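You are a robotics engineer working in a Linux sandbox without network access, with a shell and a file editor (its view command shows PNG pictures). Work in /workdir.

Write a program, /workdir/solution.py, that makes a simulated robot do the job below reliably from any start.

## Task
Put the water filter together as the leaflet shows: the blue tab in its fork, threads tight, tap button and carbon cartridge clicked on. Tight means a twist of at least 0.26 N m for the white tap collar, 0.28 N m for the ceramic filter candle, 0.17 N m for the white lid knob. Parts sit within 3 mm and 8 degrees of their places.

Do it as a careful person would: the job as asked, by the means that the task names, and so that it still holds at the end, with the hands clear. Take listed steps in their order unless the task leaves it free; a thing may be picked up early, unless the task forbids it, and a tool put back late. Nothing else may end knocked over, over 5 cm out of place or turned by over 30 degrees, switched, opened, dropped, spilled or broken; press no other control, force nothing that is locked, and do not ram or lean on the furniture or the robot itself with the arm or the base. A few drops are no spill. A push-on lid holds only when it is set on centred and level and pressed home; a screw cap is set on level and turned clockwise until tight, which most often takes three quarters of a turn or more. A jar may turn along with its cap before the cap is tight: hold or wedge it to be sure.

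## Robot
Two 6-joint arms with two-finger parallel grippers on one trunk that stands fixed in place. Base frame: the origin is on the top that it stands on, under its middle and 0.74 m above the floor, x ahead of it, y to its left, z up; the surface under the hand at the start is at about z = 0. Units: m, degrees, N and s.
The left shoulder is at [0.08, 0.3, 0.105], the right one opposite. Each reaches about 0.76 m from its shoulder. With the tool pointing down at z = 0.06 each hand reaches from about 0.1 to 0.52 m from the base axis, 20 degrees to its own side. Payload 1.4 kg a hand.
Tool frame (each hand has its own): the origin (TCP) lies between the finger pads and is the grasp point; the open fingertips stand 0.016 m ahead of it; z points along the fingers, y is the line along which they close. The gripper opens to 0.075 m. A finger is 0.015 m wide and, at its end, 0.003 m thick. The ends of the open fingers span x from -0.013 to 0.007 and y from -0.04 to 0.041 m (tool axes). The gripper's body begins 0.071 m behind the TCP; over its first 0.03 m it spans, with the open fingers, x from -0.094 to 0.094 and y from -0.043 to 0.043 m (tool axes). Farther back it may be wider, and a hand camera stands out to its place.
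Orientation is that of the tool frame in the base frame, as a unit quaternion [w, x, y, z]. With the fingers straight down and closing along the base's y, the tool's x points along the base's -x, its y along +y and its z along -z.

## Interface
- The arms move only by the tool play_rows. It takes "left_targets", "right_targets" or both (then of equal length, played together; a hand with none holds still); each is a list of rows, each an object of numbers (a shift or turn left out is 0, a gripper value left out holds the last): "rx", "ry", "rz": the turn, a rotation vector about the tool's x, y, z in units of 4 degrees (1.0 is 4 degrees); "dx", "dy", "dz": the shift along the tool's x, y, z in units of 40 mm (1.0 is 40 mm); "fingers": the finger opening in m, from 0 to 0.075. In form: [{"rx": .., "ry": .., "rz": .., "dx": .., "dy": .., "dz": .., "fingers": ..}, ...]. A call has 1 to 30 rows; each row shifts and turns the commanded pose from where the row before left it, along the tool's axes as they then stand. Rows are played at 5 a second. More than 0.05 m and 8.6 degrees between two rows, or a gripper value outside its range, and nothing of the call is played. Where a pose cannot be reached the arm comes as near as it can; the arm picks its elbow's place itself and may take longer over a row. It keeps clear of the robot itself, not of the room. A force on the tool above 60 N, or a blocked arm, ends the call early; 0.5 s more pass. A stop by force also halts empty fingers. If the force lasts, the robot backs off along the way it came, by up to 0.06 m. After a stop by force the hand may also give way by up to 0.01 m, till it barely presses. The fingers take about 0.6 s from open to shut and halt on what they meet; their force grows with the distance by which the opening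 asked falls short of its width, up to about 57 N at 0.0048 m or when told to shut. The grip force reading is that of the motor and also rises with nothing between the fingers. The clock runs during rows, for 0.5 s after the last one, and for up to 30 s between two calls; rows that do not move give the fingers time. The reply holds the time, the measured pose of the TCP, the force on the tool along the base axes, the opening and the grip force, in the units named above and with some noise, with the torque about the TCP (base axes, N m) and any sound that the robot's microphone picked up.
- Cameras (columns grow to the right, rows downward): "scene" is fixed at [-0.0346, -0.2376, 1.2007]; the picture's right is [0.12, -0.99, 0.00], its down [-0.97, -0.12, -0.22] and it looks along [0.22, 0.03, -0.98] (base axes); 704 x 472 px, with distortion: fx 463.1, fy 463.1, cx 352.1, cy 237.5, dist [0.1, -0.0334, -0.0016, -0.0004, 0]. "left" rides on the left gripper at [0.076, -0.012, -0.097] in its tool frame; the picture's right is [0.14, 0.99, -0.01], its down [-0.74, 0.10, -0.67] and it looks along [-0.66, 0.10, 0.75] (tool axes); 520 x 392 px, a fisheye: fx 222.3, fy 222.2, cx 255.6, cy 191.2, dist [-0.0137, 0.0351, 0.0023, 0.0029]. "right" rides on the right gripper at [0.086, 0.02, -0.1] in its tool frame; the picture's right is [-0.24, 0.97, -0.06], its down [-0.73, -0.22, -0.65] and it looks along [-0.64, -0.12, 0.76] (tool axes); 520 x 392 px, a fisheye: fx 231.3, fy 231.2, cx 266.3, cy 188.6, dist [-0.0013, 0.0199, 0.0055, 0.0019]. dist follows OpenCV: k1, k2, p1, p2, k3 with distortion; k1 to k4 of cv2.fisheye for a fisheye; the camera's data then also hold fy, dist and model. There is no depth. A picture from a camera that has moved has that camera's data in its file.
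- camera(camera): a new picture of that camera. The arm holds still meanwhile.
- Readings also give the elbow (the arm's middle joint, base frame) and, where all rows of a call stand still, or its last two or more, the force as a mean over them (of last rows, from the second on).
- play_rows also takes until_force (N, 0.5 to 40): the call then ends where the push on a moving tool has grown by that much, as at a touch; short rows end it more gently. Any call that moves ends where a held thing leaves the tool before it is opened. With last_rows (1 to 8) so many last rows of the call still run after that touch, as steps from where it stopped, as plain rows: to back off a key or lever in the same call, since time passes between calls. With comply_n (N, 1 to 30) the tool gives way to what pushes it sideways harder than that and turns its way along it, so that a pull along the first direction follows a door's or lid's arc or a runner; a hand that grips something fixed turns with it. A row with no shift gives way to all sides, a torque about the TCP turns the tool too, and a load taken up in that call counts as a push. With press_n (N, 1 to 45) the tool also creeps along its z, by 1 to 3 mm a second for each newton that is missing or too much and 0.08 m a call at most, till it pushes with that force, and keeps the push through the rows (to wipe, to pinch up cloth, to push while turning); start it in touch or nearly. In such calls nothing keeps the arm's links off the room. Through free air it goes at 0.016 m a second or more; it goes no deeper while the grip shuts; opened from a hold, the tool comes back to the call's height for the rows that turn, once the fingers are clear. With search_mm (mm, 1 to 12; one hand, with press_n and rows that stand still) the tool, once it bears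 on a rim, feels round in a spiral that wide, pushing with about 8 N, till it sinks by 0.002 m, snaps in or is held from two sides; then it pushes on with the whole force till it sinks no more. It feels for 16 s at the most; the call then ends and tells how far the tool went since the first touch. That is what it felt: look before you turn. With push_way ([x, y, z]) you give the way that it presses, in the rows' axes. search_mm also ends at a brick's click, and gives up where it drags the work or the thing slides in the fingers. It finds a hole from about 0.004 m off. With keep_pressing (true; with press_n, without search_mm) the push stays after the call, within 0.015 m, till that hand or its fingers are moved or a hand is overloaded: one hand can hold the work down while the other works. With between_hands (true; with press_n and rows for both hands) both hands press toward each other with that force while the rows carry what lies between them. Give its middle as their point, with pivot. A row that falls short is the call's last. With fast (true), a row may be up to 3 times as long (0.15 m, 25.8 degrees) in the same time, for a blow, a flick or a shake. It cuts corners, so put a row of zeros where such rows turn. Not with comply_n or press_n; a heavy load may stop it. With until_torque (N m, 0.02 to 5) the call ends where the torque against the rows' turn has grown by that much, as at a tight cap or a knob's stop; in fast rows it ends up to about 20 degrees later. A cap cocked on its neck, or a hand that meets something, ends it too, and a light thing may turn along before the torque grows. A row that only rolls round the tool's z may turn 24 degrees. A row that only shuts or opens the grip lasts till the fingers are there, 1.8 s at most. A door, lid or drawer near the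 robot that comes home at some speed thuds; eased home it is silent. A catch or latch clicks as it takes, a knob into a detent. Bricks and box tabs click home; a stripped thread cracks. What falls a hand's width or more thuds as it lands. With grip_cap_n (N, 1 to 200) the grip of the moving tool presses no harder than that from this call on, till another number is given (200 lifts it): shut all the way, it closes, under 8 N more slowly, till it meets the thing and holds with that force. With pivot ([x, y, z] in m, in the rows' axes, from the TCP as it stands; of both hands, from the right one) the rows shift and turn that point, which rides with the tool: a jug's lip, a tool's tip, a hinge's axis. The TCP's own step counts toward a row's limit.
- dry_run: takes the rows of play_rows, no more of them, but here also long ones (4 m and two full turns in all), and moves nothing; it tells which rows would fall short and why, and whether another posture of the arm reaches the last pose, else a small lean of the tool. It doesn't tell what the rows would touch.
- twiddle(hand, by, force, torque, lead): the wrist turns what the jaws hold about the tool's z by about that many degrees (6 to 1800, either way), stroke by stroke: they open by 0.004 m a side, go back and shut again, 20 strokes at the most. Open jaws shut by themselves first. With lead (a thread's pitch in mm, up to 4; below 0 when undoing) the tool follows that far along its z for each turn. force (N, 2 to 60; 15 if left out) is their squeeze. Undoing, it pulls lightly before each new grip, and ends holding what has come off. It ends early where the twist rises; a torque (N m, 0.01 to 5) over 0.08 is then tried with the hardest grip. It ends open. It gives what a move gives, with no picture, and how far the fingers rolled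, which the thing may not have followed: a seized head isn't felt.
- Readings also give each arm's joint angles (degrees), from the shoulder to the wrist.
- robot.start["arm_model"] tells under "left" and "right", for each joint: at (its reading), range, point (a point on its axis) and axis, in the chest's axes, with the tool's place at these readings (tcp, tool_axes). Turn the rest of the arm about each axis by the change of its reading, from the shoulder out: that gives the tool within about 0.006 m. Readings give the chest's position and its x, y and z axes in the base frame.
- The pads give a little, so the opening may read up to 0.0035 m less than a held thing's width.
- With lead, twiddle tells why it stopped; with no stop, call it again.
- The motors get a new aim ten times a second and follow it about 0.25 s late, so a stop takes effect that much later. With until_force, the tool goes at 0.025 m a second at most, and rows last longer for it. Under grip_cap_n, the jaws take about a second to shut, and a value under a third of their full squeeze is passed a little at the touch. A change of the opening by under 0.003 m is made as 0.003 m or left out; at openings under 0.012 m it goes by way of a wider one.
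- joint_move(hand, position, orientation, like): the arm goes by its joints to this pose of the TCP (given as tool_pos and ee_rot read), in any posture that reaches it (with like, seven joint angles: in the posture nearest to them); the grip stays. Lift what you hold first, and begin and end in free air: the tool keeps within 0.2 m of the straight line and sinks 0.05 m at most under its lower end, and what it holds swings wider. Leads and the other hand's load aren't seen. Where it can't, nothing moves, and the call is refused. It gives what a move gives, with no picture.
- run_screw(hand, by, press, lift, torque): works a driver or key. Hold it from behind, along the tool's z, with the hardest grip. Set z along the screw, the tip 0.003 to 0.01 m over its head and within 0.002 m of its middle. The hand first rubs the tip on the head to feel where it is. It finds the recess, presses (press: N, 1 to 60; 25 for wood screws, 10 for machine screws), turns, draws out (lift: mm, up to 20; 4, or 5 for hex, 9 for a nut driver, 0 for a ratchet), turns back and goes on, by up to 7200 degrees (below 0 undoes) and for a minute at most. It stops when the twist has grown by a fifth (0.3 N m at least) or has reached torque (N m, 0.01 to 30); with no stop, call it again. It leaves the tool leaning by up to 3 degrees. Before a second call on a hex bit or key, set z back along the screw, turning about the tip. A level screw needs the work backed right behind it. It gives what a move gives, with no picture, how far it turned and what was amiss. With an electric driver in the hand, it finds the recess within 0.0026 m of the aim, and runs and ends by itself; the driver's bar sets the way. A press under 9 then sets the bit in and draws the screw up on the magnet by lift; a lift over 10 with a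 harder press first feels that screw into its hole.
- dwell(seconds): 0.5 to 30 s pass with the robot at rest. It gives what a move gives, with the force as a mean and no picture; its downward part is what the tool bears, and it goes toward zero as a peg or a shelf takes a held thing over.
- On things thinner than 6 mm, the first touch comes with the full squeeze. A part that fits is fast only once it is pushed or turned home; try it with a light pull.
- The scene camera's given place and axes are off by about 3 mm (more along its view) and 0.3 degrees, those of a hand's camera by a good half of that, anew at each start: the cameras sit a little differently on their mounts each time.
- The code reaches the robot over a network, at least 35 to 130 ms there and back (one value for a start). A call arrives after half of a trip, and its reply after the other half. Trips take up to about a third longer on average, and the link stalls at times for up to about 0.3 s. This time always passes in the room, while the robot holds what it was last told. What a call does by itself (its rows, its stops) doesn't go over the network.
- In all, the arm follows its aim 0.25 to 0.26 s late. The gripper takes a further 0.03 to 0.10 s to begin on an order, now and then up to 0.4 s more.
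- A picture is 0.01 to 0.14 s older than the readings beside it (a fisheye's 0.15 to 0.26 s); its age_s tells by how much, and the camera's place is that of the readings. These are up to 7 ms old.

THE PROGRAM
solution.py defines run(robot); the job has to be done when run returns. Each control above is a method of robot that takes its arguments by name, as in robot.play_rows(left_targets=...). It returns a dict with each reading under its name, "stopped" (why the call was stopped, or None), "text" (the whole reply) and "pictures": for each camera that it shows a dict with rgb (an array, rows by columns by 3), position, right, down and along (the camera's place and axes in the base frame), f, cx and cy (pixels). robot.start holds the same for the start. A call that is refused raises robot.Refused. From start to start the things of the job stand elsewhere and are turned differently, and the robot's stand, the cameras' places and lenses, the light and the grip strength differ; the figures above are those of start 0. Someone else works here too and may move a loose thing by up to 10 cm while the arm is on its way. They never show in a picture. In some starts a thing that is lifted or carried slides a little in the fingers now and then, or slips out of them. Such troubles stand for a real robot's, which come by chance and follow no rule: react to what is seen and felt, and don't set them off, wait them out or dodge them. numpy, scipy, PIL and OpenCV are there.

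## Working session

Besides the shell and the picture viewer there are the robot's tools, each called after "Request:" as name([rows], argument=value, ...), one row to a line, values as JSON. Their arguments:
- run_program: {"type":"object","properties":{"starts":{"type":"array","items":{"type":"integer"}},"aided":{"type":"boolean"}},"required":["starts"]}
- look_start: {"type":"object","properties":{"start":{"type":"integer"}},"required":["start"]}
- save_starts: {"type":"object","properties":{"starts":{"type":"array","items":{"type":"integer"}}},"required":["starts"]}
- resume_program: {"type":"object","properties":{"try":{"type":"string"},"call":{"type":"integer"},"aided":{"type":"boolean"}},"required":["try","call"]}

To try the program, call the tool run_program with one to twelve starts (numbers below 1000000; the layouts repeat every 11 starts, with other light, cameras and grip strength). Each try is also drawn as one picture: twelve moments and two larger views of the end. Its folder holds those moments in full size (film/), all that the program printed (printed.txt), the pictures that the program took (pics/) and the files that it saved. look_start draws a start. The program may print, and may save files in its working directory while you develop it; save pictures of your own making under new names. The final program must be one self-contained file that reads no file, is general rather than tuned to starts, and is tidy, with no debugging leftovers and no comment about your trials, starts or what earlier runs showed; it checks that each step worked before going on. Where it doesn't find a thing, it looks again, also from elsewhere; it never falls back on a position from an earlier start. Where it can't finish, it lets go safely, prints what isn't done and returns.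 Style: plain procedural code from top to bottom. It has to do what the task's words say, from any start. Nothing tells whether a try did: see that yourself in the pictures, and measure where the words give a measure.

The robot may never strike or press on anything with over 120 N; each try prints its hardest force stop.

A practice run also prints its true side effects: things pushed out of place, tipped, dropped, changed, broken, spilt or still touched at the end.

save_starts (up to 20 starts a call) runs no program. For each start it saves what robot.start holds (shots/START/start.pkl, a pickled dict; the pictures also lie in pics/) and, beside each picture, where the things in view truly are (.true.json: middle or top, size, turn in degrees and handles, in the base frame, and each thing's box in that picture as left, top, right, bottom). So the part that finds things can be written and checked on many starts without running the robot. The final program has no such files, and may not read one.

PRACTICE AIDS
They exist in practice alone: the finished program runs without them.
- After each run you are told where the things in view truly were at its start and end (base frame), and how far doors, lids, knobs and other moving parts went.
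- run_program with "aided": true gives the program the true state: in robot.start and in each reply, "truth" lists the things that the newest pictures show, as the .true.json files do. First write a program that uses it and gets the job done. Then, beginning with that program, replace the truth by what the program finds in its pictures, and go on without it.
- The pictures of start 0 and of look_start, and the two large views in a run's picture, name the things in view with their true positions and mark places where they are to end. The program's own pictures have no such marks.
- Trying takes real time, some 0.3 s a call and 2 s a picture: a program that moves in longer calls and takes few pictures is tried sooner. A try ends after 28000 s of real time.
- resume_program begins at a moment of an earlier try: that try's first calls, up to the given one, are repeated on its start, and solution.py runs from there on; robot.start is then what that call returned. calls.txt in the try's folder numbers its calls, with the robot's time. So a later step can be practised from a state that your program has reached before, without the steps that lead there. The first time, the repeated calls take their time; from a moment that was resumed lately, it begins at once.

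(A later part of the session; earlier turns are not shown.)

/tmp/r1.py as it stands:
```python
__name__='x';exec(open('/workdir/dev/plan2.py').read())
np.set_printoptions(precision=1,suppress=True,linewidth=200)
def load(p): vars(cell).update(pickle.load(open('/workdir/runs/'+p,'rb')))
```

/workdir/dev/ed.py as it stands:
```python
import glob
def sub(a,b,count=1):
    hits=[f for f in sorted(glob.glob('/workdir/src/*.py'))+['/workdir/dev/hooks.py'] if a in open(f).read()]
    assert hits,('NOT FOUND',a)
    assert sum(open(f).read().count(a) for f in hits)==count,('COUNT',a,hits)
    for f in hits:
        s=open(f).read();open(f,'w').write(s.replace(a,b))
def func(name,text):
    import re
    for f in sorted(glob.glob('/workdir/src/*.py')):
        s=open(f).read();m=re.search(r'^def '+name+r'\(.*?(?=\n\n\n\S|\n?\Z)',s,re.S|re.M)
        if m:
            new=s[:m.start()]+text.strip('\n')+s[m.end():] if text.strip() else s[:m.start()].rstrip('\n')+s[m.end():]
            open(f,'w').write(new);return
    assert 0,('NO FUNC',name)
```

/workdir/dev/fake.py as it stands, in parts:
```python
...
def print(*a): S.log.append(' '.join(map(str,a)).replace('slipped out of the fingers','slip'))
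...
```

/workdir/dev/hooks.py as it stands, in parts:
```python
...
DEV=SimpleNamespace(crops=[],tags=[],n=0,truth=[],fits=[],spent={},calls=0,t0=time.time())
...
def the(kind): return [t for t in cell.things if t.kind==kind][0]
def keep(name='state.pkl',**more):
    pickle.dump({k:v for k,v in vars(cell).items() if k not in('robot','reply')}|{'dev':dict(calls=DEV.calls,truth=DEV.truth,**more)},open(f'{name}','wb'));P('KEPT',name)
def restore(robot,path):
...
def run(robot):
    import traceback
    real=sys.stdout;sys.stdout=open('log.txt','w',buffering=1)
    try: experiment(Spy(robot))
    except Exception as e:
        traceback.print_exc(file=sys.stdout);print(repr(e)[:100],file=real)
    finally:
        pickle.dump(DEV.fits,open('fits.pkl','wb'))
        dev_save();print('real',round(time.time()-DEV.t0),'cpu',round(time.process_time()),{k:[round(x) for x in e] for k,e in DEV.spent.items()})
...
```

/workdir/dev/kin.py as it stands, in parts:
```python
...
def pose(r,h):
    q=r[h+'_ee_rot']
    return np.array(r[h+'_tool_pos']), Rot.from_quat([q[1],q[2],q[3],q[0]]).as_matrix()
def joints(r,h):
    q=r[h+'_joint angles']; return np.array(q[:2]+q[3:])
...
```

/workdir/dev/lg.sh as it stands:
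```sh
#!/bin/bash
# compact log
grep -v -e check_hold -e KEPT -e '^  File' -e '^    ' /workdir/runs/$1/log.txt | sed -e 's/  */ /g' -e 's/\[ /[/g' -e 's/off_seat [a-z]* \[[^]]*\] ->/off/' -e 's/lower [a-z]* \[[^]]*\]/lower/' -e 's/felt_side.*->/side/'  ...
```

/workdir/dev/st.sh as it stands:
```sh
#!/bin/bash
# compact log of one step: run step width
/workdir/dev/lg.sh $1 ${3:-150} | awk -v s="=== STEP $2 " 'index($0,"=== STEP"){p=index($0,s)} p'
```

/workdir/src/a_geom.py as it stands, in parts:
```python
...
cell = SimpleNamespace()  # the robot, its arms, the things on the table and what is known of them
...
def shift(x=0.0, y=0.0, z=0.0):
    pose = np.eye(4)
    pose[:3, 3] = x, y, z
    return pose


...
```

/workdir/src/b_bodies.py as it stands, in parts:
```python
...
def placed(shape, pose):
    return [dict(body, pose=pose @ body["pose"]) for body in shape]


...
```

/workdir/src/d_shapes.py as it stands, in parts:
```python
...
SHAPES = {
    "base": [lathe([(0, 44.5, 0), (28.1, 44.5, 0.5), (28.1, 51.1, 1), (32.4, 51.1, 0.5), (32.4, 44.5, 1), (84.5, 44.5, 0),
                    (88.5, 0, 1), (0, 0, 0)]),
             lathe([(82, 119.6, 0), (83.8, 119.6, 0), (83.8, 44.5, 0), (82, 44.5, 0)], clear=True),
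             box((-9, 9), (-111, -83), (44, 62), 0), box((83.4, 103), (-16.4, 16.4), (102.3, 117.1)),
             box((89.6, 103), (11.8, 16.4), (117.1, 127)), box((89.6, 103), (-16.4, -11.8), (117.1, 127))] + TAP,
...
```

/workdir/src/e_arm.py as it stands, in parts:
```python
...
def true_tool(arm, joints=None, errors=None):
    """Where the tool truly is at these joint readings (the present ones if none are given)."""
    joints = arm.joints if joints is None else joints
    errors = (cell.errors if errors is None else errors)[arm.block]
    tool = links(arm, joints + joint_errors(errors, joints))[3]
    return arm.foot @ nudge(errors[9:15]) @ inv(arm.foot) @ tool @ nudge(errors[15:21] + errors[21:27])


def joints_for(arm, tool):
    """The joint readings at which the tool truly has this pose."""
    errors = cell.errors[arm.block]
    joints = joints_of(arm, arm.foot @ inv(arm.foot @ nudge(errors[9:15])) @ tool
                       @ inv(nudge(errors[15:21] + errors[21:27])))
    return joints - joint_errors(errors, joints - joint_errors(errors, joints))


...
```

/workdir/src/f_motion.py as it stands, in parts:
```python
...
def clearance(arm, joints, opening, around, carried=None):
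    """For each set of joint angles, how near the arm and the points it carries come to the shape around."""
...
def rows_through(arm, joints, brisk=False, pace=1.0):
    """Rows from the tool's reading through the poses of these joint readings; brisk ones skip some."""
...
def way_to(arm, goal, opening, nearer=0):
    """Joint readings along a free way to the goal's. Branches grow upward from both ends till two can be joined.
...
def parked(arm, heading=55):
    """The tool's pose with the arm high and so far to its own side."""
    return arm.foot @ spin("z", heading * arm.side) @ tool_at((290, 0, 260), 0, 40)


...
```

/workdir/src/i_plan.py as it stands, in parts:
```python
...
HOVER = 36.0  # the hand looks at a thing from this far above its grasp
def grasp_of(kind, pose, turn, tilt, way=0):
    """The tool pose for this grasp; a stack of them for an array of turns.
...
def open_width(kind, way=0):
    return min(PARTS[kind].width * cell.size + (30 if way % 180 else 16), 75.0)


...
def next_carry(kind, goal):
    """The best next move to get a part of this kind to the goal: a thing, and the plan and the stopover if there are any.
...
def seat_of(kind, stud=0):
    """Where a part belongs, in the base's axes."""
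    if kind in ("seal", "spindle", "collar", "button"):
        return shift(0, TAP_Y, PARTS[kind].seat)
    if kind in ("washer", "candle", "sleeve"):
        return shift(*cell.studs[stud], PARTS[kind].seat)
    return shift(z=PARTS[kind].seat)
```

```bash
cd /workdir && find runs -maxdepth 2 \( -name 'p[0-9]*.pkl' -o -name 's[0-9]*.pkl' \) ! -name 's1.pkl' ! -path 'runs/074_start39/*' ! -path 'runs/074_start42/*' ! -path 'runs/074_start46/*' ! -path 'runs/074_start45/*' ! -path 'runs/074_start49/*' -delete; df -h /workdir | tail -1; mkdir -p dev/grids; python3 - <<'E'
exec(open('/workdir/dev/ed.py').read())
sub('''def keep(name='state.pkl',**more):
    pickle.dump({''','''class Slim(pickle.Pickler):
    def reducer_override(s,o):
        if isinstance(o,np.ndarray) and id(o) in GRIDS: return np.load,(GRIDS[id(o)],)
        return NotImplemented
GRIDS={id(b['grid']):f'/workdir/dev/grids/{k}{i}.npy' for k,s in SHAPES.items() for i,b in enumerate(s) if 'grid' in b}
def slim(o,f): Slim(f).dump(o)
def keep(name='state.pkl',**more):
    slim({''')
sub("pickle.dump(DEV.fits,open('fits.pkl','wb'))","slim(DEV.fits,open('fits.pkl','wb'))")
import glob
exec(''.join(open(f).read() for f in sorted(glob.glob('/workdir/src/*.py'))))
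for k,s in SHAPES.items():
    for i,b in enumerate(s):
        if 'grid' in b: np.save(f'/workdir/dev/grids/{k}{i}.npy',b['grid'])
E
dev/st.sh 074_start46 6 220 | cut -c1-240 | head -60; dev/st.sh 074_start46 7 220 | cut -c1-260| head -30
```

```text
/dev/vda        252G   19G   63G  24% /
[710|1090] === STEP 6 ('deck', 0)
[710|1090] next_carry deck [387.6 64.5 100.7] -> (deck[464. -124. -0.] plan(right w0 t32 120>120 sFalse m33) None)
[718|1101] go_above deck[463. -124. -1.] plan(right w0 t32 120>120 sFalse m33) -> True
[721|1106] grip right deck 0 -> None F[-0.5 -0.6 1. ] T[0.12, -0.06, 0.03] o14.3 z35.1
[725|1110] off [2.8 -2.2 30.5 0.6 -0.2 -0.2]
[727|1113] off [-0.2 -0.7 19.8 0. -0.2 -0.2]
[730|1119] lower -> -0.7 F[-1.3 -0.8 2.9] T[0.05, -0.08, 0.01] o14.3 z136.1
[730|1119] IN by readings [0.1 -0.6 -0.8 0.3 0. -0.1]
[733|1122] seat_check right deck [0. 0. 112.9] -> [-0.8 -0.4 -0.5 0.3 -0. 0.1]
[733|1122] base est [388.4 65.1 -0.4] -98.3 size 0.895 true [365. 62. 55.] tilt 0 yaw -98.0 [-0.003, 0.113] [(([387., 55., 119.]), 0, -99.0, [0.099, 0.139])]
[733|1122] === STEP 7 ('washer', 0)
[733|1122] next_carry washer [420. 40.1 117.9] -> (washer[174. -7. -0.] plan(left w0 t24 -70>60 sFalse m20) None)
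[738|1134] examine view washer[173. -7. -0.] [173. -7.4 -0.4] 5 -> fit(0.83 v0.0 l0)
[739|1134] go_above washer[173. -7. -0.] plan(left w0 t24 -70>60 sFalse m20) -> True
[742|1141] lower 3 -> 6.0 F[-0.4 0.3 4.1] T[0.15, -0.12, 0.0] o44.5 z16.3
[743|1144] grip left washer 0 -> None F[-0.1 0.4 1.1] T[0.0, -0.05, -0.02] o28.6 z16.3
[747|1148] off [4.2 1.2 37.6 -0.4 -0.8 0.3]
[749|1150] off [-2.6 -1.5 23. -0. 0.5 0.5]
[751|1152] off [-1.3 0.3 26. 0.3 0.2 -0.1]
[753|1154] off [1.2 -0.1 25.7 -0.3 -0.3 -0.3]
[756|1162] lower -> 15.4 F[-0.1 0.1 5. ] T[-0.01, 0.01, 0.01] o28.6 z149.4
[756|1162] side [0.1 -0.1]
[757|1162] off [0.3 -0.6 17.9 0.1 0.1 0.2]
[760|1169] lower -> 0.9 F[-1.5 1. 5.5] T[0.05, 0.03, 0.02] o28.6 z134.8
[760|1169] IN by readings [-0.7 -0.2 1. 0.1 0.1 0.2]
[763|1171] seat_check left washer [22.6 39.1 132.2] -> [0.3 0.3 0.6 -0.6 -0.3 0. ]
[763|1171] base est [388. 65.4 -0.4] -98.5 size 0.894 true [365. 62. 55.] tilt 0 yaw -98.0 [-0.003, 0.113] [(([287., -167., -1.]), 0, 15.0, [-0.003, 0.002]), (([420., 40., 119.]), 0, -114.0, [0.116, 0.121]), (([255., -23
```

```bash
cd /workdir && grep -nE '=== STEP|>>|^[a-z]+: |FAILED' runs/074_start46/log.txt | sed -e 's/  */ /g' | awk -F'[][|]' '$2>730 || $2==""' | cut -c1-330 | head -50
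```

```text
266:carbon: the carbon did not sit well
317:carbon: the carbon did not sit well
377:[733|1122] === STEP 7 ('washer', 0)
401:[763|1171] === STEP 8 ('washer', 1)
421:[785|1202] === STEP 9 ('washer', 2)
453:[823|1262] === STEP 10 ('candle', 0)
506:[912|1454] >> stopped in row 5 (right hand): the torque grew by the amount asked; the commanded pose is now the measured one
515:[920|1465] === STEP 11 ('candle', 1)
565:[1010|1641] >> stopped in row 9 (left hand): the torque grew by the amount asked; the commanded pose is now the measured one
574:[1017|1652] === STEP 12 ('candle', 2)
616:[1088|1793] >> stopped in row 4 (right hand): the torque grew by the amount asked; the commanded pose is now the measured one
626:[1096|1804] === STEP 13 ('sleeve', 0)
645:[1125|1852] === STEP 14 ('sleeve', 1)
664:[1153|1898] === STEP 15 ('sleeve', 2)
667:[1160|1912] >> right hand would fall short: row 3 (row 3: the arm would meet the robot's body; short by 0.007 m and 0.0 degrees; no clear posture reaches the last pose from here; it does with the tool turned by [-11.0, -10.0, -1.0] degrees about the base axes)
671:[1164|1917] >> right hand would fall short: row 3 (row 3: the arm would meet the robot's body; short by 0.007 m and 0.0 degrees; no clear posture reaches the last pose from here; it does with the tool turned by [-13.0, 0.0, 7.0] degrees about the base axes)
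691:[1188|1958] === STEP 16 ('tank', 0)
693:tank: the left arm was stopped on its way
694:[1193|1972] >> left hand out of reach, approached as far as the arm can: row 1 (row 1: the arm can't take that pose from this posture; short by 0.0 m and 9.0 degrees)
710:[1288|2089] >> stopped in row 18 (left hand): the force on the tool passed its limit at 74 N (the readings are from after the stop); the commanded pose is now the measured one
751:tank: no tank is to be seen
```

```bash
cd /workdir && sed -n 686,712p runs/074_start46/log.txt | cut -c1-260; grep -nE '^ *(118[6-9]|119[0-9]|120[0-3])\b' runs/074_start46/calls.txt | cut -c1-200; cat > /tmp/a1.py <<'E'
exec(open('/tmp/r1.py').read())
for i in range(7,17):
    load(f'074_start46/s{i}.pkl');print(i,[(a.joints.round(),true_tool(a)[:3,3].round()) for a in cell.arms])
E
python3 /tmp/a1.py
```

```text
[1185|1955] IN by readings [ 0.4  0.   0.2  0.  -0.4 -0. ]
[1187|1958] KEPT p15.pkl
[1188|1958] seat_check right sleeve [ 22.6 -39.1 131.3] -> [-0.6 -0.1  1.6 -0.3 -0.4  0. ]
[1188|1958] base est [388.9  62.7  -0.9] -100.0 size 0.896 true [365.  60.  55.] tilt 0 yaw -100.0 [-0.003, 0.113] [(array([352.,  50., 148.]), 0, 41.0, [0.116, 0.179]), (array([397., 102., 148.]), 0, 69.0, [0.116, 0.179]), (array([421.,  37., 148.]), 0, 133.0
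[1188|1958] KEPT s16.pkl
[1188|1958] === STEP 16 ('tank', 0)
[1188|1958] next_carry tank [388.9  62.7 111.3] -> (tank[426. 288.  -1.] plan(left w180 t56 -20>60 sFalse m34) None)
tank: the left arm was stopped on its way
[1193|1972]   >> left hand out of reach, approached as far as the arm can: row 1 (row 1: the arm can't take that pose from this posture; short by 0.0 m and 9.0 degrees)
[1278|2070] survey -> view missing ['tank']
[1283|2086] look_at [296.  132.   -0.9] -> view
[1283|2086] examine view tank [296.  132.   -0.9] 11 -> fit(0.07 v4.0 l0)
[1283|2086] examine view tank [320.  164.   -0.9] 11 -> fit(-0.02 v3.2 l0)
[1283|2086] examine view tank [280.  172.   -0.9] 11 -> fit(0.14 v4.0 l0)
[1283|2086] examine view tank [300.   92.   -0.9] 11 -> fit(-0.03 v4.6 l0)
[1283|2086] examine view tank [344.  132.   -0.9] 11 -> fit(0.07 v4.9 l0)
[1283|2086] examine view tank [256.  140.   -0.9] 11 -> fit(0.15 v1.0 l0)
[1286|2089] look_at [360.  172.   -0.9] -> view
[1286|2089] examine view tank [360.  172.   -0.9] 11 -> fit(-0.04 v2.5 l0)
[1286|2089] examine view tank [332.  204.   -0.9] 11 -> fit(-0.12 v5.4 l0)
[1286|2089] examine view tank [392.  148.   -0.9] 11 -> fit(0.05 v1.0 l0)
[1286|2089] examine view tank [356.  236.   -0.9] 11 -> fit(0.07 v1.9 l0)
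[1286|2089] examine view tank [432.  152.   -0.9] 11 -> fit(0.06 v1.9 l0)
[1286|2089] examine view tank [384.  204.   -0.9] 11 -> fit(-0.27 v6.5 l0)
[1288|2089]   >> stopped in row 18 (left hand): the force on the tool passed its limit at 74 N (the readings are from after the stop); the commanded pose is now the measured one
[1288|2094] look_at [292.  212.   -0.9] -> None
[1291|2098] look_at [236.  336.   -0.9] -> view
1186:1186 1956.5 s play_rows
1187:1187 1957.6 s play_rows
1188:1188 1957.7 s camera
1189:1189 1961.2 s dry_run
1190:1190 1965.8 s play_rows
1191:1191 1965.9 s dry_run
1192:1192 1971.5 s play_rows
1193:1193 1973.8 s play_rows
1194:1194 1975.3 s play_rows
1195:1195 1976.5 s play_rows
1196:1196 1977.9 s play_rows
1197:1197 1979.5 s play_rows
1198:1198 1979.5 s dry_run
1199:1199 1983.9 s play_rows
1200:1200 1984.0 s dry_run
1201:1201 1986.4 s play_rows
1202:1202 1986.5 s camera
1203:1203 1987.4 s dry_run
7 [(array([-57., -18.,  92.,  61.,  91.,  -3.]), array([227., 537., 263.])), (array([ 51.,  35.,  50.,  65., 106.,  24.]), array([389.,  67., 172.]))]
8 [(array([38., 24., 66., 63., 92., -1.]), array([416.,  45., 168.])), (array([-54., -18.,  94.,  64.,  94.,  -2.]), array([ 224., -537.,  262.]))]
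9 [(array([33., 11., 82., 60., 93.,  3.]), array([391., 106., 170.])), (array([-54., -18.,  94.,  64.,  94.,  -2.]), array([ 224., -537.,  262.]))]
10 [(array([-57., -18.,  93.,  61.,  91.,  -3.]), array([230., 536., 260.])), (array([50., 32., 54., 70., 90., -3.]), array([349.,  48., 168.]))]
11 [(array([-58., -18.,  92.,  61.,  90.,  -4.]), array([226., 538., 262.])), (array([ 33.,   8.,  94.,  13.,  55., -20.]), array([420.,  34., 238.]))]
12 [(array([ 30.,  -4.,  89.,  48.,  82., -10.]), array([390., 103., 240.])), (array([-54., -19.,  96.,  62.,  93.,  -2.]), array([ 223., -537.,  257.]))]
13 [(array([-58., -18.,  92.,  61.,  90.,  -4.]), array([227., 541., 263.])), (array([ 38.,   8.,  87.,  36.,  49., -34.]), array([349.,  41., 235.]))]
14 [(array([38., 14., 74., 51., 90., -3.]), array([420.,  40., 204.])), (array([-52., -18.,  94.,  63.,  94.,  -1.]), array([ 231., -535.,  263.]))]
15 [(array([ 34., -13., 112.,  24.,  95.,   1.]), array([395., 105., 202.])), (array([-52., -18.,  94.,  63.,  94.,  -1.]), array([ 231., -535.,  263.]))]
16 [(array([-57., -18.,  93.,  60.,  91.,  -3.]), array([228., 538., 258.])), (array([51., 10., 83., 40., 92., -1.]), array([351.,  49., 209.]))]
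```

```bash
cd /workdir && cat > /tmp/a2.py <<'E'
exec(open('/tmp/r1.py').read())
load('074_start46/s16.pkl')
L,R=cell.arms
t,p,_=next_carry('tank',cell.base.pose@seat_of('tank'))
print(p.way,p.tilt,p.pick,p.put,t.pose[:3,3])
h=way_to(R,joints_for(R,parked(R)),R.opening);R.joints=h[1][-1]
goal=shift(z=HOVER)@grasp_of('tank',t.pose,p.pick,p.tilt,p.way)
j=joints_for(L,goal);print(L.joints,j,goal[:3,3])
w=np.concatenate(way_to(L,j,open_width('tank',p.way)))
print(len(w),len(rows_through(L,w,brisk=True)))
for q in w[::12]: print(q.round(),true_tool(L,q)[:3,3].round())
E
python3 /tmp/a2.py; ls runs/074_start46 runs/074_start46/film | tr '\n' ' ' | cut -c1-900
```

```text
180 56.0 -20.0 60.0 [425.9 288.5  -0.9]
[-57.5 -18.5  93.4  60.3  90.6  -3.4] [ 12.1 -25.2 135.8   9.8  84.9  -5.5] [396.2 220.9 136.9]
136 10
[-57. -19.  94.  60.  91.  -3.] [230. 537. 258.]
[-51. -19.  97.  55.  90.  -4.] [261. 525. 248.]
[-45. -20. 101.  51.  90.  -4.] [290. 509. 237.]
[-38. -20. 105.  46.  89.  -4.] [317. 488. 227.]
[-32. -21. 109.  42.  89.  -4.] [342. 463. 216.]
[-26. -22. 113.  37.  88.  -4.] [363. 435. 205.]
[-20. -22. 116.  33.  88.  -5.] [380. 404. 194.]
[-14. -23. 120.  28.  87.  -5.] [393. 371. 183.]
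[ -7. -23. 124.  24.  86.  -5.] [401. 336. 172.]
[ -1. -24. 128.  20.  86.  -5.] [405. 299. 161.]
[  5. -25. 131.  15.  85.  -5.] [404. 263. 150.]
[ 11. -25. 135.  11.  85.  -6.] [398. 227. 139.]
runs/074_start46: calls.txt film film.png log.txt p0.pkl p1.pkl p10.pkl p11.pkl p12.pkl p13.pkl p14.pkl p15.pkl p2.pkl p3.pkl p4.pkl p5.pkl p6.pkl p7.pkl p8.pkl p9.pkl pics printed.txt s1.pkl s10.pkl s11.pkl s12.pkl s13.pkl s14.pkl s15.pkl s16.pkl s2.pkl s3.pkl s4.pkl s5.pkl s6.pkl s7.pkl s8.pkl s9.pkl solution.py  runs/074_start46/film: 00_0s.png 01_47s.png 02_144s.png 03_234s.png 04_362s.png 05_558s.png 06_827s.png 07_979s.png 08_1207s.png 09_1489s.png 10_1933s.png 11_2237s.png 
```

```bash
cd /workdir && python3 - <<'E'
import cv2,numpy as np
ims=[cv2.imread(f'runs/074_start46/film/{f}.png') for f in ('07_979s','08_1207s','10_1933s','11_2237s')]
print(ims[0].shape)
ims=[cv2.resize(i,(700,int(700*i.shape[0]/i.shape[1]))) for i in ims]
cv2.imwrite('/tmp/v.jpg',np.vstack([np.hstack(ims[:2]),np.hstack(ims[2:])]))
E
ls runs/074_start46/pics | awk -F_ '$1>270' | grep png | tr '\n' ' ' | cut -c1-1500
```

```text
(400, 640, 3)
1003_left.png 1005_left.png 1015_left.png 1017_left.png 1019_left.png 1021_left.png 1031_left.png 1037_left.png 1042_left.png 1047_left.png 1052_left.png 1057_left.png 1062_left.png 1067_left.png 1078_left.png 1083_right.png 1085_right.png 1095_right.png 1097_right.png 1099_right.png 1101_right.png 1111_right.png 1116_right.png 1121_right.png 1127_right.png 1132_right.png 1137_right.png 1142_right.png 1147_right.png 1158_right.png 1163_left.png 1165_left.png 1175_left.png 1178_left.png 1180_left.png 1182_left.png 1188_left.png 1191_left.png 1193_left.png 1203_left.png 1205_left.png 1207_left.png 1209_left.png 1216_left.png 1222_right.png 1226_right.png 1230_right.png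 1241_right.png 1243_right.png 1245_right.png 1247_right.png 1252_right.png 1266_scene.png 1269_left.png 1272_left.png 1275_left.png 1278_left.png 1281_left.png 1284_left.png 1287_left.png 1290_left.png 1293_left.png 1296_left.png 1299_left.png 1302_left.png 1307_right.png 1310_right.png 1313_right.png 1316_right.png 1319_right.png 1322_right.png 1325_right.png 1328_right.png 1331_right.png 1334_right.png 1337_right.png 1340_right.png 1347_left.png 1350_left.png 1356_left.png 1359_left.png 1364_right.png 1367_right.png 1370_right.png 1375_left.png 1378_left.png 1381_left.png 1391_scene.png 1394_left.png 1397_left.png 1400_left.png 1403_left.png 1406_left.png 1409_left.png 1412_left.png 1415_left.png 1418_left.png 1421_left.png 1424_left.png 1427_left.png 1432_right.png 1435_right.png 1438_right.png 1441_right.png 
```

View /tmp/v.jpg

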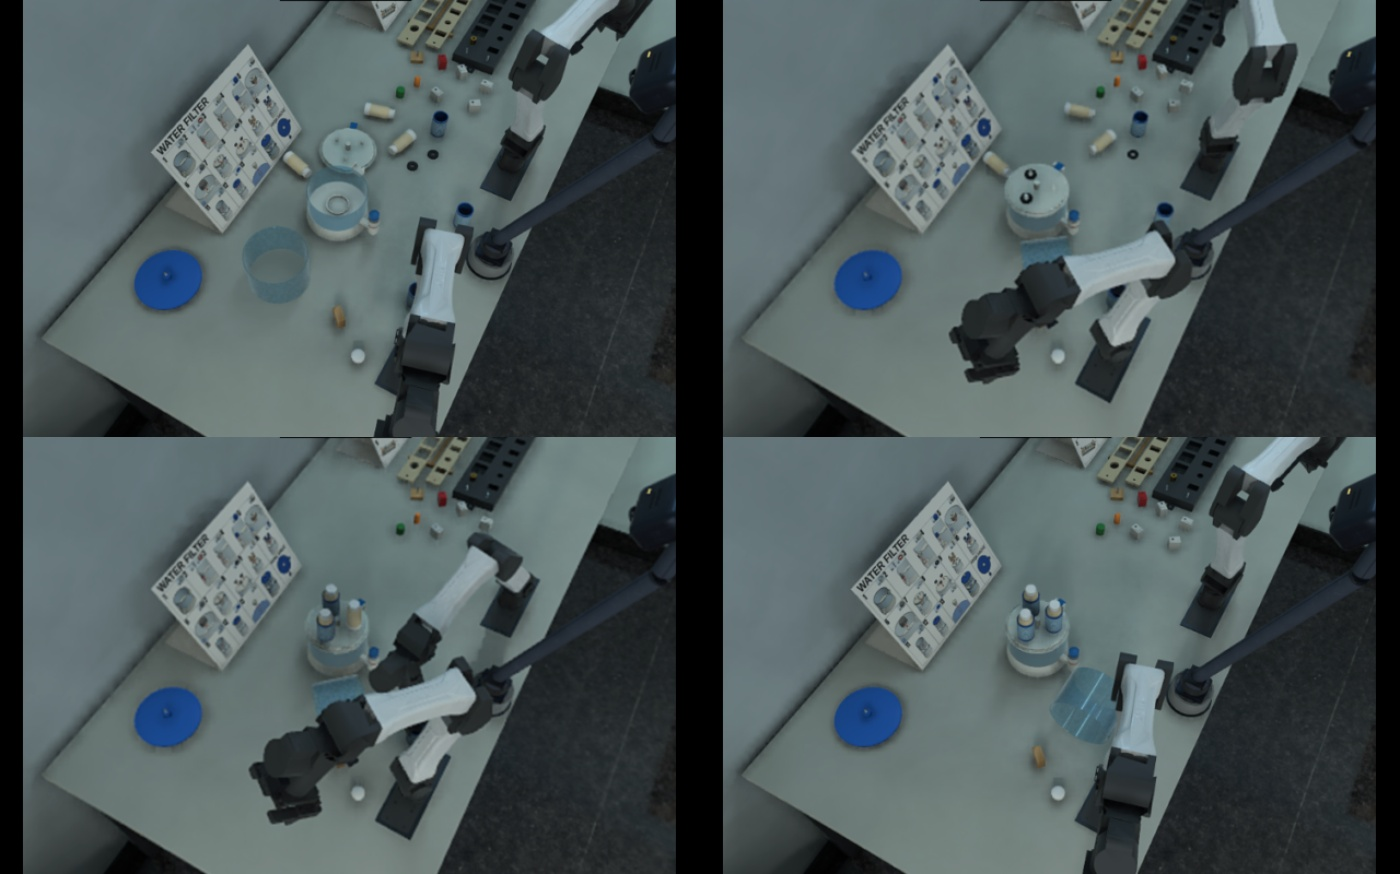

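```bash
cd /workdir && sed -n 317,376p runs/074_start46/log.txt | grep -vE 'check_hold|KEPT' | sed -e 's/  */ /g' | cut -c1-170 | head -48; sed -n 401,452p runs/074_start46/log.txt | grep -E 'next_carry|go_above|set_down|IN by' | sed -e 's/  */ /g' | cut -c1-170; ls runs/074_start46/pics | grep png | awk -F_ '$1>660 && $1<860' | sort -n | tr '\n' ' '
```

```text
carbon: the carbon did not sit well
[630|979] survey -> view missing []
[634|992] lower left [140.2 59.1 7. ] -> 45.8 F[-0.4 1.8 5.5] T[0.02, -0.03, 0.04] o47.3 z52.9
[637|994] set_down left [140. 60. -0.5] -80.0 -> None
[637|994] next_carry carbon [387.8 65. 68.2] -> (carbon[142. 58. -0.] plan(left w0 t8 -80>60 sFalse m34) None)
[642|999] examine view carbon[138. 68. -0.] [138.5 68.1 -0.5] 5 -> fit(0.49 v0.0 l0)
[645|1002] go_above carbon[139. 68. -0.] plan(left w0 t8 -80>60 sFalse m34) -> True
[648|1007] grip left carbon 0 -> None F[-0.6 -0.1 1.4] T[0.0, -0.09, 0.01] o47.9 z22.6
[652|1012] off_seat view [ 0. 0. 76.6] -> [ 6.7 0.2 25.1 -0.2 -5.4 -0.7]
[654|1015] off_seat view [ 0. 0. 76.6] -> [-1.5 0.6 15.4 0.5 0.7 0.4]
[656|1018] off_seat view [ 0. 0. 76.6] -> [-0.4 1.3 13.8 -0.3 0.1 -0.4]
[658|1020] off_seat view [ 0. 0. 76.6] -> [ 1.1 -0.5 11.7 0.3 -0.5 0.1]
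[660|1025] lower left [386.4 65.3 91.6] -> -2.3 F[ 2.7 -2.2 -0.9] T[0.02, -0.03, 0.02] o47.9 z89.3
[660|1025] IN by readings [-0.6 0.1 -2.6 0.2 0.1 0.1]
[662|1028] best_hand fn (8 14 20 28 36 44) (0 27.5) 9 False -> (left 20 60.0 0.0)
[670|1038] lower left [387.3 65.5 111.3] 5 -> -0.3 F[ 0.2 -0.2 3. ] T[0.03, 0.0, 0.01] o5.4 z111.0
[671|1040] bear 20 0 moved [-1.1 0.9 -3. ] [0.3 0.6 0. ] F[-1.5 1. 21.9] T[0.08, 0.13, -0.05] o5.4 z108.0 [ 0. 1. 1. 3. 0. -0.]
[672|1041] bear 28 0 moved [-2.2 0.9 -5.1] [ 0.5 0.6 -0.1] F[-1. 0.2 25.1] T[0.08, 0.17, 0.0] o5.4 z103.0 [ 0. 2. 1. 4. 0. -0.]
[673|1043] bear 35 0 moved [-0.4 0.9 -2.6] [-0.2 -0.1 0.2] F[-1.3 0.6 32.9] T[0.07, 0.21, 0.01] o5.4 z100.3 [ 0. 2. 2. 5. 0. -0.]
[674|1044] bear 42 0 moved [-0.7 0.4 -1.3] [ 0.2 0.3 -0.2] F[-3.3 2.4 40.7] T[0.05, 0.21, -0.02] o5.4 z99.0 [ 0. 3. 2. 6. 0. -0.]
[675|1046] bear 47.5 0 moved [-0.7 -0.8 -0.9] [-0.2 -0.2 -0. ] F[-2.7 1.8 48.1] T[0.06, 0.32, 0.01] o5.4 z98.2 [ 0. 3. 2. 6. 0. -0.]
[678|1048] seat_check left carbon [ 0. 0. 76.6] -> [ 0.3 -0.1 -0.2 -0.4 1. 0. ]
[678|1048] best_hand fn (8 14 20 28 36 44) (0 27.5) 9 False -> (left 20 60.0 0.0)
[686|1059] lower left [387.1 65.2 111.3] 5 -> -0.4 F[ 0.9 -0.6 3.5] T[0.04, 0.03, 0.01] o4.8 z110.9
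[687|1060] bear 20 0 moved [-1.2 0.8 -2.6] [0.2 0.7 0.1] F[-1.2 1.2 19.8] T[0.05, 0.11, 0.0] o4.8 z108.4 [ 0. 1. 1. 3. 0. -0.]
[688|1062] bear 28 0 moved [-2.1 1.4 -5.5] [0.6 0.7 0.1] F[-0.8 0.5 24.4] T[0.08, 0.17, -0.02] o4.8 z102.8 [ 0. 2. 1. 4. 0. -0.]
[689|1064] bear 35 0 moved [-0.4 0.4 -2.8] [-0.1 0. -0. ] F[-1.1 0.4 33.2] T[0.03, 0.17, -0.02] o4.8 z100.0 [ 0. 2. 2. 5. 0. -0.]
[690|1065] bear 42 0 moved [-0.9 0.1 -1.3] [ 0. -0. -0.] F[-1.2 0.8 41.8] T[0.09, 0.25, -0.02] o4.8 z98.7 [ 0. 3. 2. 6. 0. -0.]
[691|1067] bear 47.5 0 moved [-0.4 0.4 -1. ] [ 0.1 0.3 -0.1] F[-1.9 1.6 48.3] T[0.1, 0.27, -0.01] o4.8 z97.8 [ 0. 3. 2. 6. 0. -0.]
[694|1069] seat_check left carbon [ 0. 0. 76.6] -> [ 0.1 -0.1 0.1 -0.4 0.2 0. ]
[694|1069] best_hand fn (8 14 20 28 36 44) (0 27.5) 9 False -> (left 20 60.0 0.0)
[702|1079] lower left [387.3 65. 111.3] 5 -> -0.3 F[ 0.7 -0.8 4.2] T[0.05, 0.07, -0.03] o5.8 z111.0
[703|1081] bear 20 0 moved [-1.4 0.4 -2.6] [ 0.4 0.7 -0.2] F[-1.6 0.9 18.6] T[0.06, 0.12, -0.02] o5.8 z108.4 [ 0. 1. 1. 3. 0. -0.]
[704|1082] bear 28 0 moved [-2.2 1.2 -5.5] [0.3 0.5 0. ] F[-0.9 0.5 24.6] T[0.06, 0.17, 0.0] o5.8 z102.9 [ 0. 2. 1. 4. 0. -0.]
[705|1084] bear 35 0 moved [-0.1 1.1 -2.6] [-0.2 -0. 0.1] F[-1.6 0.9 33.8] T[0.05, 0.21, 0.01] o5.8 z100.3 [ 0. 2. 2. 5. 0. -0.]
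[706|1086] bear 42 0 moved [-0.7 0.4 -1. ] [0.2 0.3 0. ] F[-1. 0.4 42.2] T[0.1, 0.17, -0.02] o5.8 z99.3 [ 0. 3. 2. 6. 0. -0.]
[707|1087] bear 47.5 0 moved [-0.5 -0.6 -1.1] [ 0. -0. -0.1] F[-2.1 1.6 47.5] T[0.07, 0.27, -0.02] o5.8 z98.2 [ 0. 3. 2. 6. 0. -0.]
[710|1090] seat_check left carbon [ 0. 0. 76.6] -> [ 0.2 0.2 0.1 -0.6 0.3 0. ]
[710|1090] base est [387.6 64.5 -0.4] -98.7 size 0.896 true [365. 62. 55.] tilt 0 yaw -98.0 [-0.003, 0.113] [(array([388., 65., 80.]), 0, -56.0, [0.067, 0.093])]
[710|1090] === STEP 6 ('deck', 0)
[710|1090] next_carry deck [387.6 64.5 100.7] -> (deck[ 464. -124. -0.] plan(right w0 t32 120>120 sFalse m33) None)
[718|1101] go_above deck[ 463. -124. -1.] plan(right w0 t32 120>120 sFalse m33) -> True
[721|1106] grip right deck 0 -> None F[-0.5 -0.6 1. ] T[0.12, -0.06, 0.03] o14.3 z35.1
[725|1110] off_seat view [ 0. 0. 112.9] -> [ 2.8 -2.2 30.5 0.6 -0.2 -0.2]
[727|1113] off_seat view [ 0. 0. 112.9] -> [-0.2 -0.7 19.8 0. -0.2 -0.2]
[730|1119] lower right [387.2 63.8 136.8] -> -0.7 F[-1.3 -0.8 2.9] T[0.05, -0.08, 0.01] o14.3 z136.1
[730|1119] IN by readings [ 0.1 -0.6 -0.8 0.3 0. -0.1]
[733|1122] seat_check right deck [ 0. 0. 112.9] -> [-0.8 -0.4 -0.5 0.3 -0. 0.1]
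[763|1171] next_carry washer [393.9 105.3 117.8] -> (washer[ 288. -167. -0.] plan(left w0 t24 -70>70 sFalse m20) None)
[767|1176] go_above washer[ 285. -168. -0.] plan(left w0 t24 -70>70 sFalse m20) -> True
[782|1200] IN by readings [-0.5 0.5 -0.8 0.1 -0.4 0.2]
[785|1202] next_carry washer [350.6 51.9 117.8] -> (washer[ 257. -231. -0.] plan(right w0 t24 -20>150 sFalse m20) None)
[791|1211] go_above washer[ 257. -231. -0.] plan(right w0 t24 -20>150 sFalse m20) -> True
[820|1260] IN by readings [-1.3 -1. 1.1 -2.1 11.9 0.3]
663_left.png 666_left.png 681_scene.png 684_left.png 688_left.png 693_left.png 695_left.png 703_left.png 705_left.png 707_left.png 709_left.png 716_left.png 730_left.png 733_left.png 746_left.png 749_left.png 763_left.png 768_right.png 770_right.png 778_right.png 780_right.png 786_right.png 791_left.png 801_left.png 803_left.png 805_left.png 807_left.png 811_left.png 817_left.png 820_left.png 829_left.png 831_left.png 833_left.png 835_left.png 839_left.png 845_right.png 855_right.png 857_right.png 859_right.png 
```

```bash
cd /workdir && cat > dev/sheet.py <<'E'
import sys,cv2,glob,numpy as np
r=sys.argv[1];ims=[]
for n in sys.argv[2:]:
    f=glob.glob(f'/workdir/runs/{r}/pics/{int(n):03d}_*.png')[0];im=cv2.imread(f)
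    if 'scene' not in f: im=im[::-1,::-1].copy()
    im=cv2.resize(im,(440,330));im=np.clip(im*(170/np.percentile(im,90)),0,255).astype(np.uint8);cv2.putText(im,f.split('/')[-1],(4,16),0,0.5,(0,255,255),1);ims.append(im)
k=3 if len(ims)<10 else 4
ims+=[ims[0]*0]*(-len(ims)%k)
cv2.imwrite('/tmp/v.jpg',np.vstack([np.hstack(ims[i:i+k]) for i in range(0,len(ims),k)]))
E
python3 dev/sheet.py 074_start46 681 763 786 791 801 811 817 829 839
```

```text
(no output)
```

View /tmp/v.jpg

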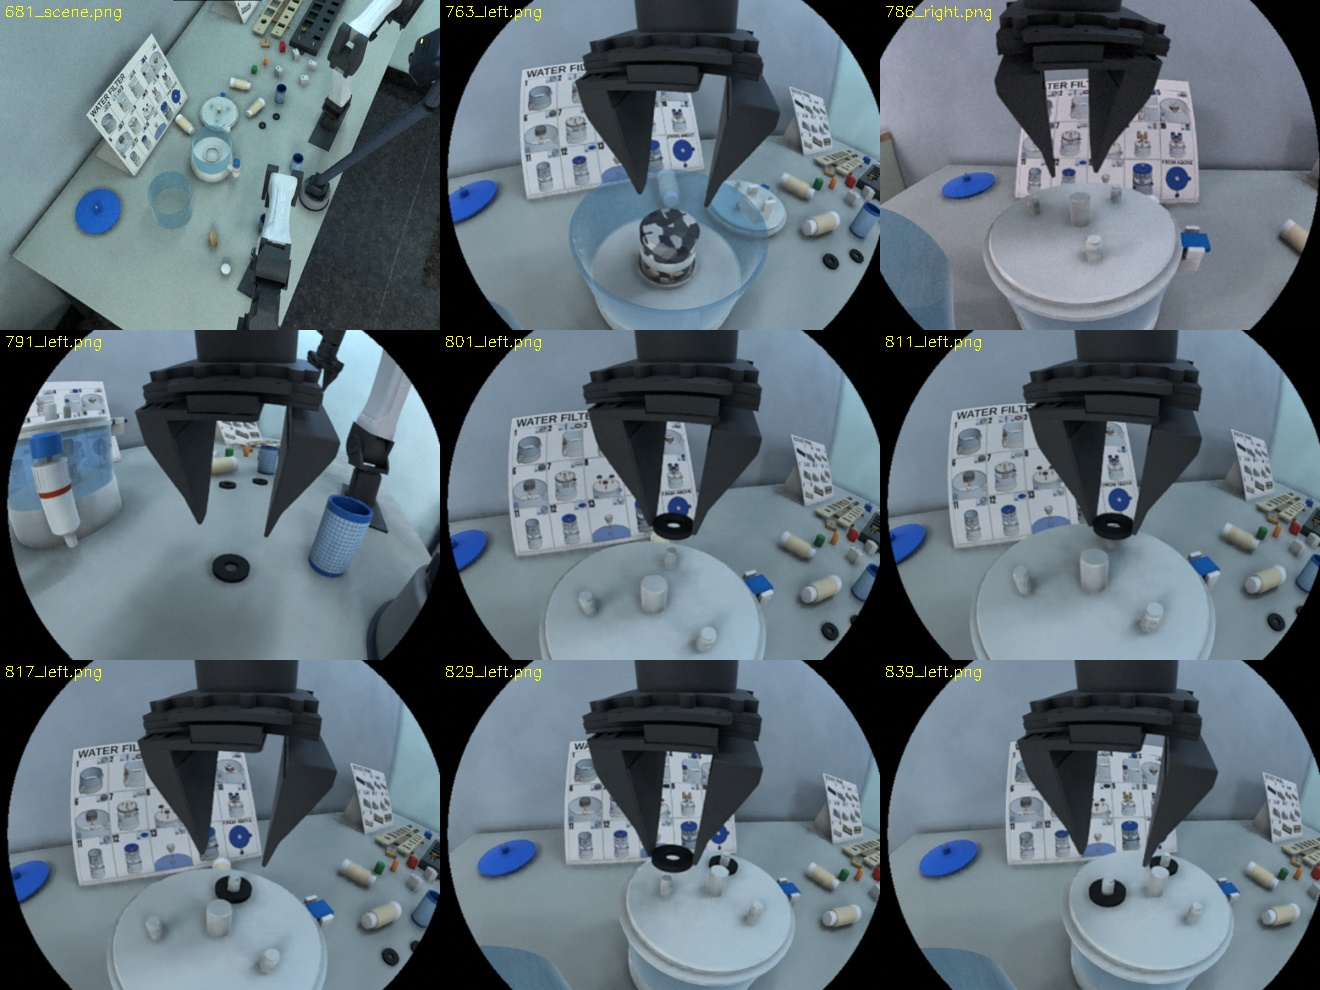

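```bash
cd /workdir && python3 dev/sheet.py 074_start46 733 749 763 768 770 778; cat > /tmp/a2.py <<'E'
exec(open('/tmp/r1.py').read())
load('074_start46/s6.pkl')
L,R=cell.arms
t,p,_=next_carry('deck',cell.base.pose@seat_of('deck'))
tank=[t for t in cell.things if t.kind=='tank'][0];print(tank.pose[:3,3],cell.dev['truth'])
w=np.concatenate(way_to(L,joints_for(L,parked(L)),L.opening))
print(len(w),len(rows_through(L,w,brisk=True)))
for q in w[::10]: print(q.round(),true_tool(L,q)[:3,3].round(),clearance(L,q[None],L.opening,placed(tank.shape,tank.pose)).round())
E
python3 /tmp/a2.py | cut -c1-1500; sed -n 709,720p runs/074_start46/calls.txt
```

```text
709 1089.9 s play_rows
710 1089.9 s camera
711 1091.2 s dry_run
712 1095.0 s play_rows
713 1095.1 s dry_run
714 1099.7 s play_rows
715 1099.7 s camera
716 1101.0 s play_rows
717 1101.1 s camera
718 1101.4 s dry_run
719 1103.0 s play_rows
720 1104.0 s play_rowsTraceback (most recent call last):
  File "/tmp/a2.py", line 1, in <module>
    exec(open('/tmp/r1.py').read())
    ~~~~^^^^^^^^^^^^^^^^^^^^^^^^^^^
  File "<string>", line 1, in <module>
  File "<string>", line 2, in <module>
  File "<string>", line 2, in <module>
  File "<string>", line 2, in <module>
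  File "<string>", line 1, in <module>
  File "<string>", line 5, in <module>
  File "/workdir/dev/sheet.py", line 2, in <module>
    r=sys.argv[1];ims=[]
      ~~~~~~~~^^^
IndexError: list index out of range
```

View /tmp/v.jpg

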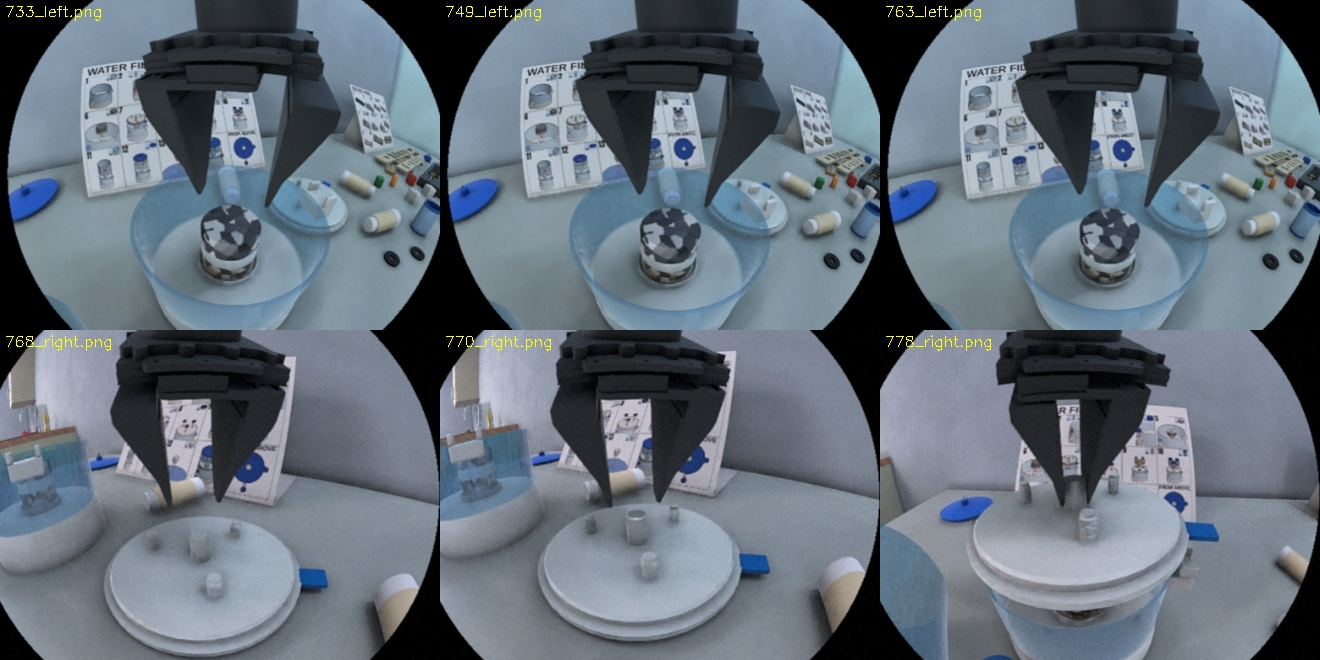

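```bash
cd /workdir && mv dev/sheet.py dev/cs.py; grep -n "sheet" dev/*.py /tmp/*.py | cut -c1-200 | head -20; ls dev __pycache__ old/v15; python3 dev/cs.py 074_start46 666 684 688 695 703 716
```

```text
dev/ba.py:62:    sheet(ims,picks,path,cols)
dev/base.py:5:from sheet import sheet,bright
dev/fv.py:1:# contact sheet of fit overlays by call range: run c0 c1 [run c0 c1 ...]
dev/lib.py:5:from sheet import sheet,bright
dev/tcrop.py:21:    sheet(I,120,120,12)
dev/tour.py:13:def sheet(I,w=390,h=294,n=4):
/tmp/sc.py:10:sheet(ims,sys.argv[1:],'/tmp/m.png',cols=2,scale=0.9)
/tmp/sc2.py:10:sheet(ims,sys.argv[1:],'/tmp/m.png',cols=1,scale=1)
/tmp/t10.py:12:sheet(I,100,100,12)
/tmp/t7.py:24:  sheet(I,667,330,2)
/tmp/t8.py:5:sheet(I,667,330,2)
/tmp/t9.py:7:sheet(I,260,196,6)
__pycache__:
solution.cpython-313.pyc

dev:
ba.py
base.py
bundle.py
cam.py
cells
cs.py
det.py
det2.py
diag.py
ed.py
ex.py
fake.py
fv.py
grids
hooks.py
kin.py
lg.sh
lib.py
lp.py
map.py
mc.py
mk.sh
mv.py
par.py
pk.py
plan.py
plan2.py
proj.py
pv.py
pv2.py
rc.sh
scn.py
sf.py
shapes0.py
shp.py
sp.py
st.sh
t5.py
tcrop.py
tdet.py
tdet2.py
tour.py
tr.sh
tsur.py

old/v15:
a_geom.py
b_bodies.py
c_vision.py
d_shapes.py
e_arm.py
f_motion.py
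g_look.py
h_scene.py
i_plan.py
i_search.py
j_hands.py
k_build.py
z_run.py
```

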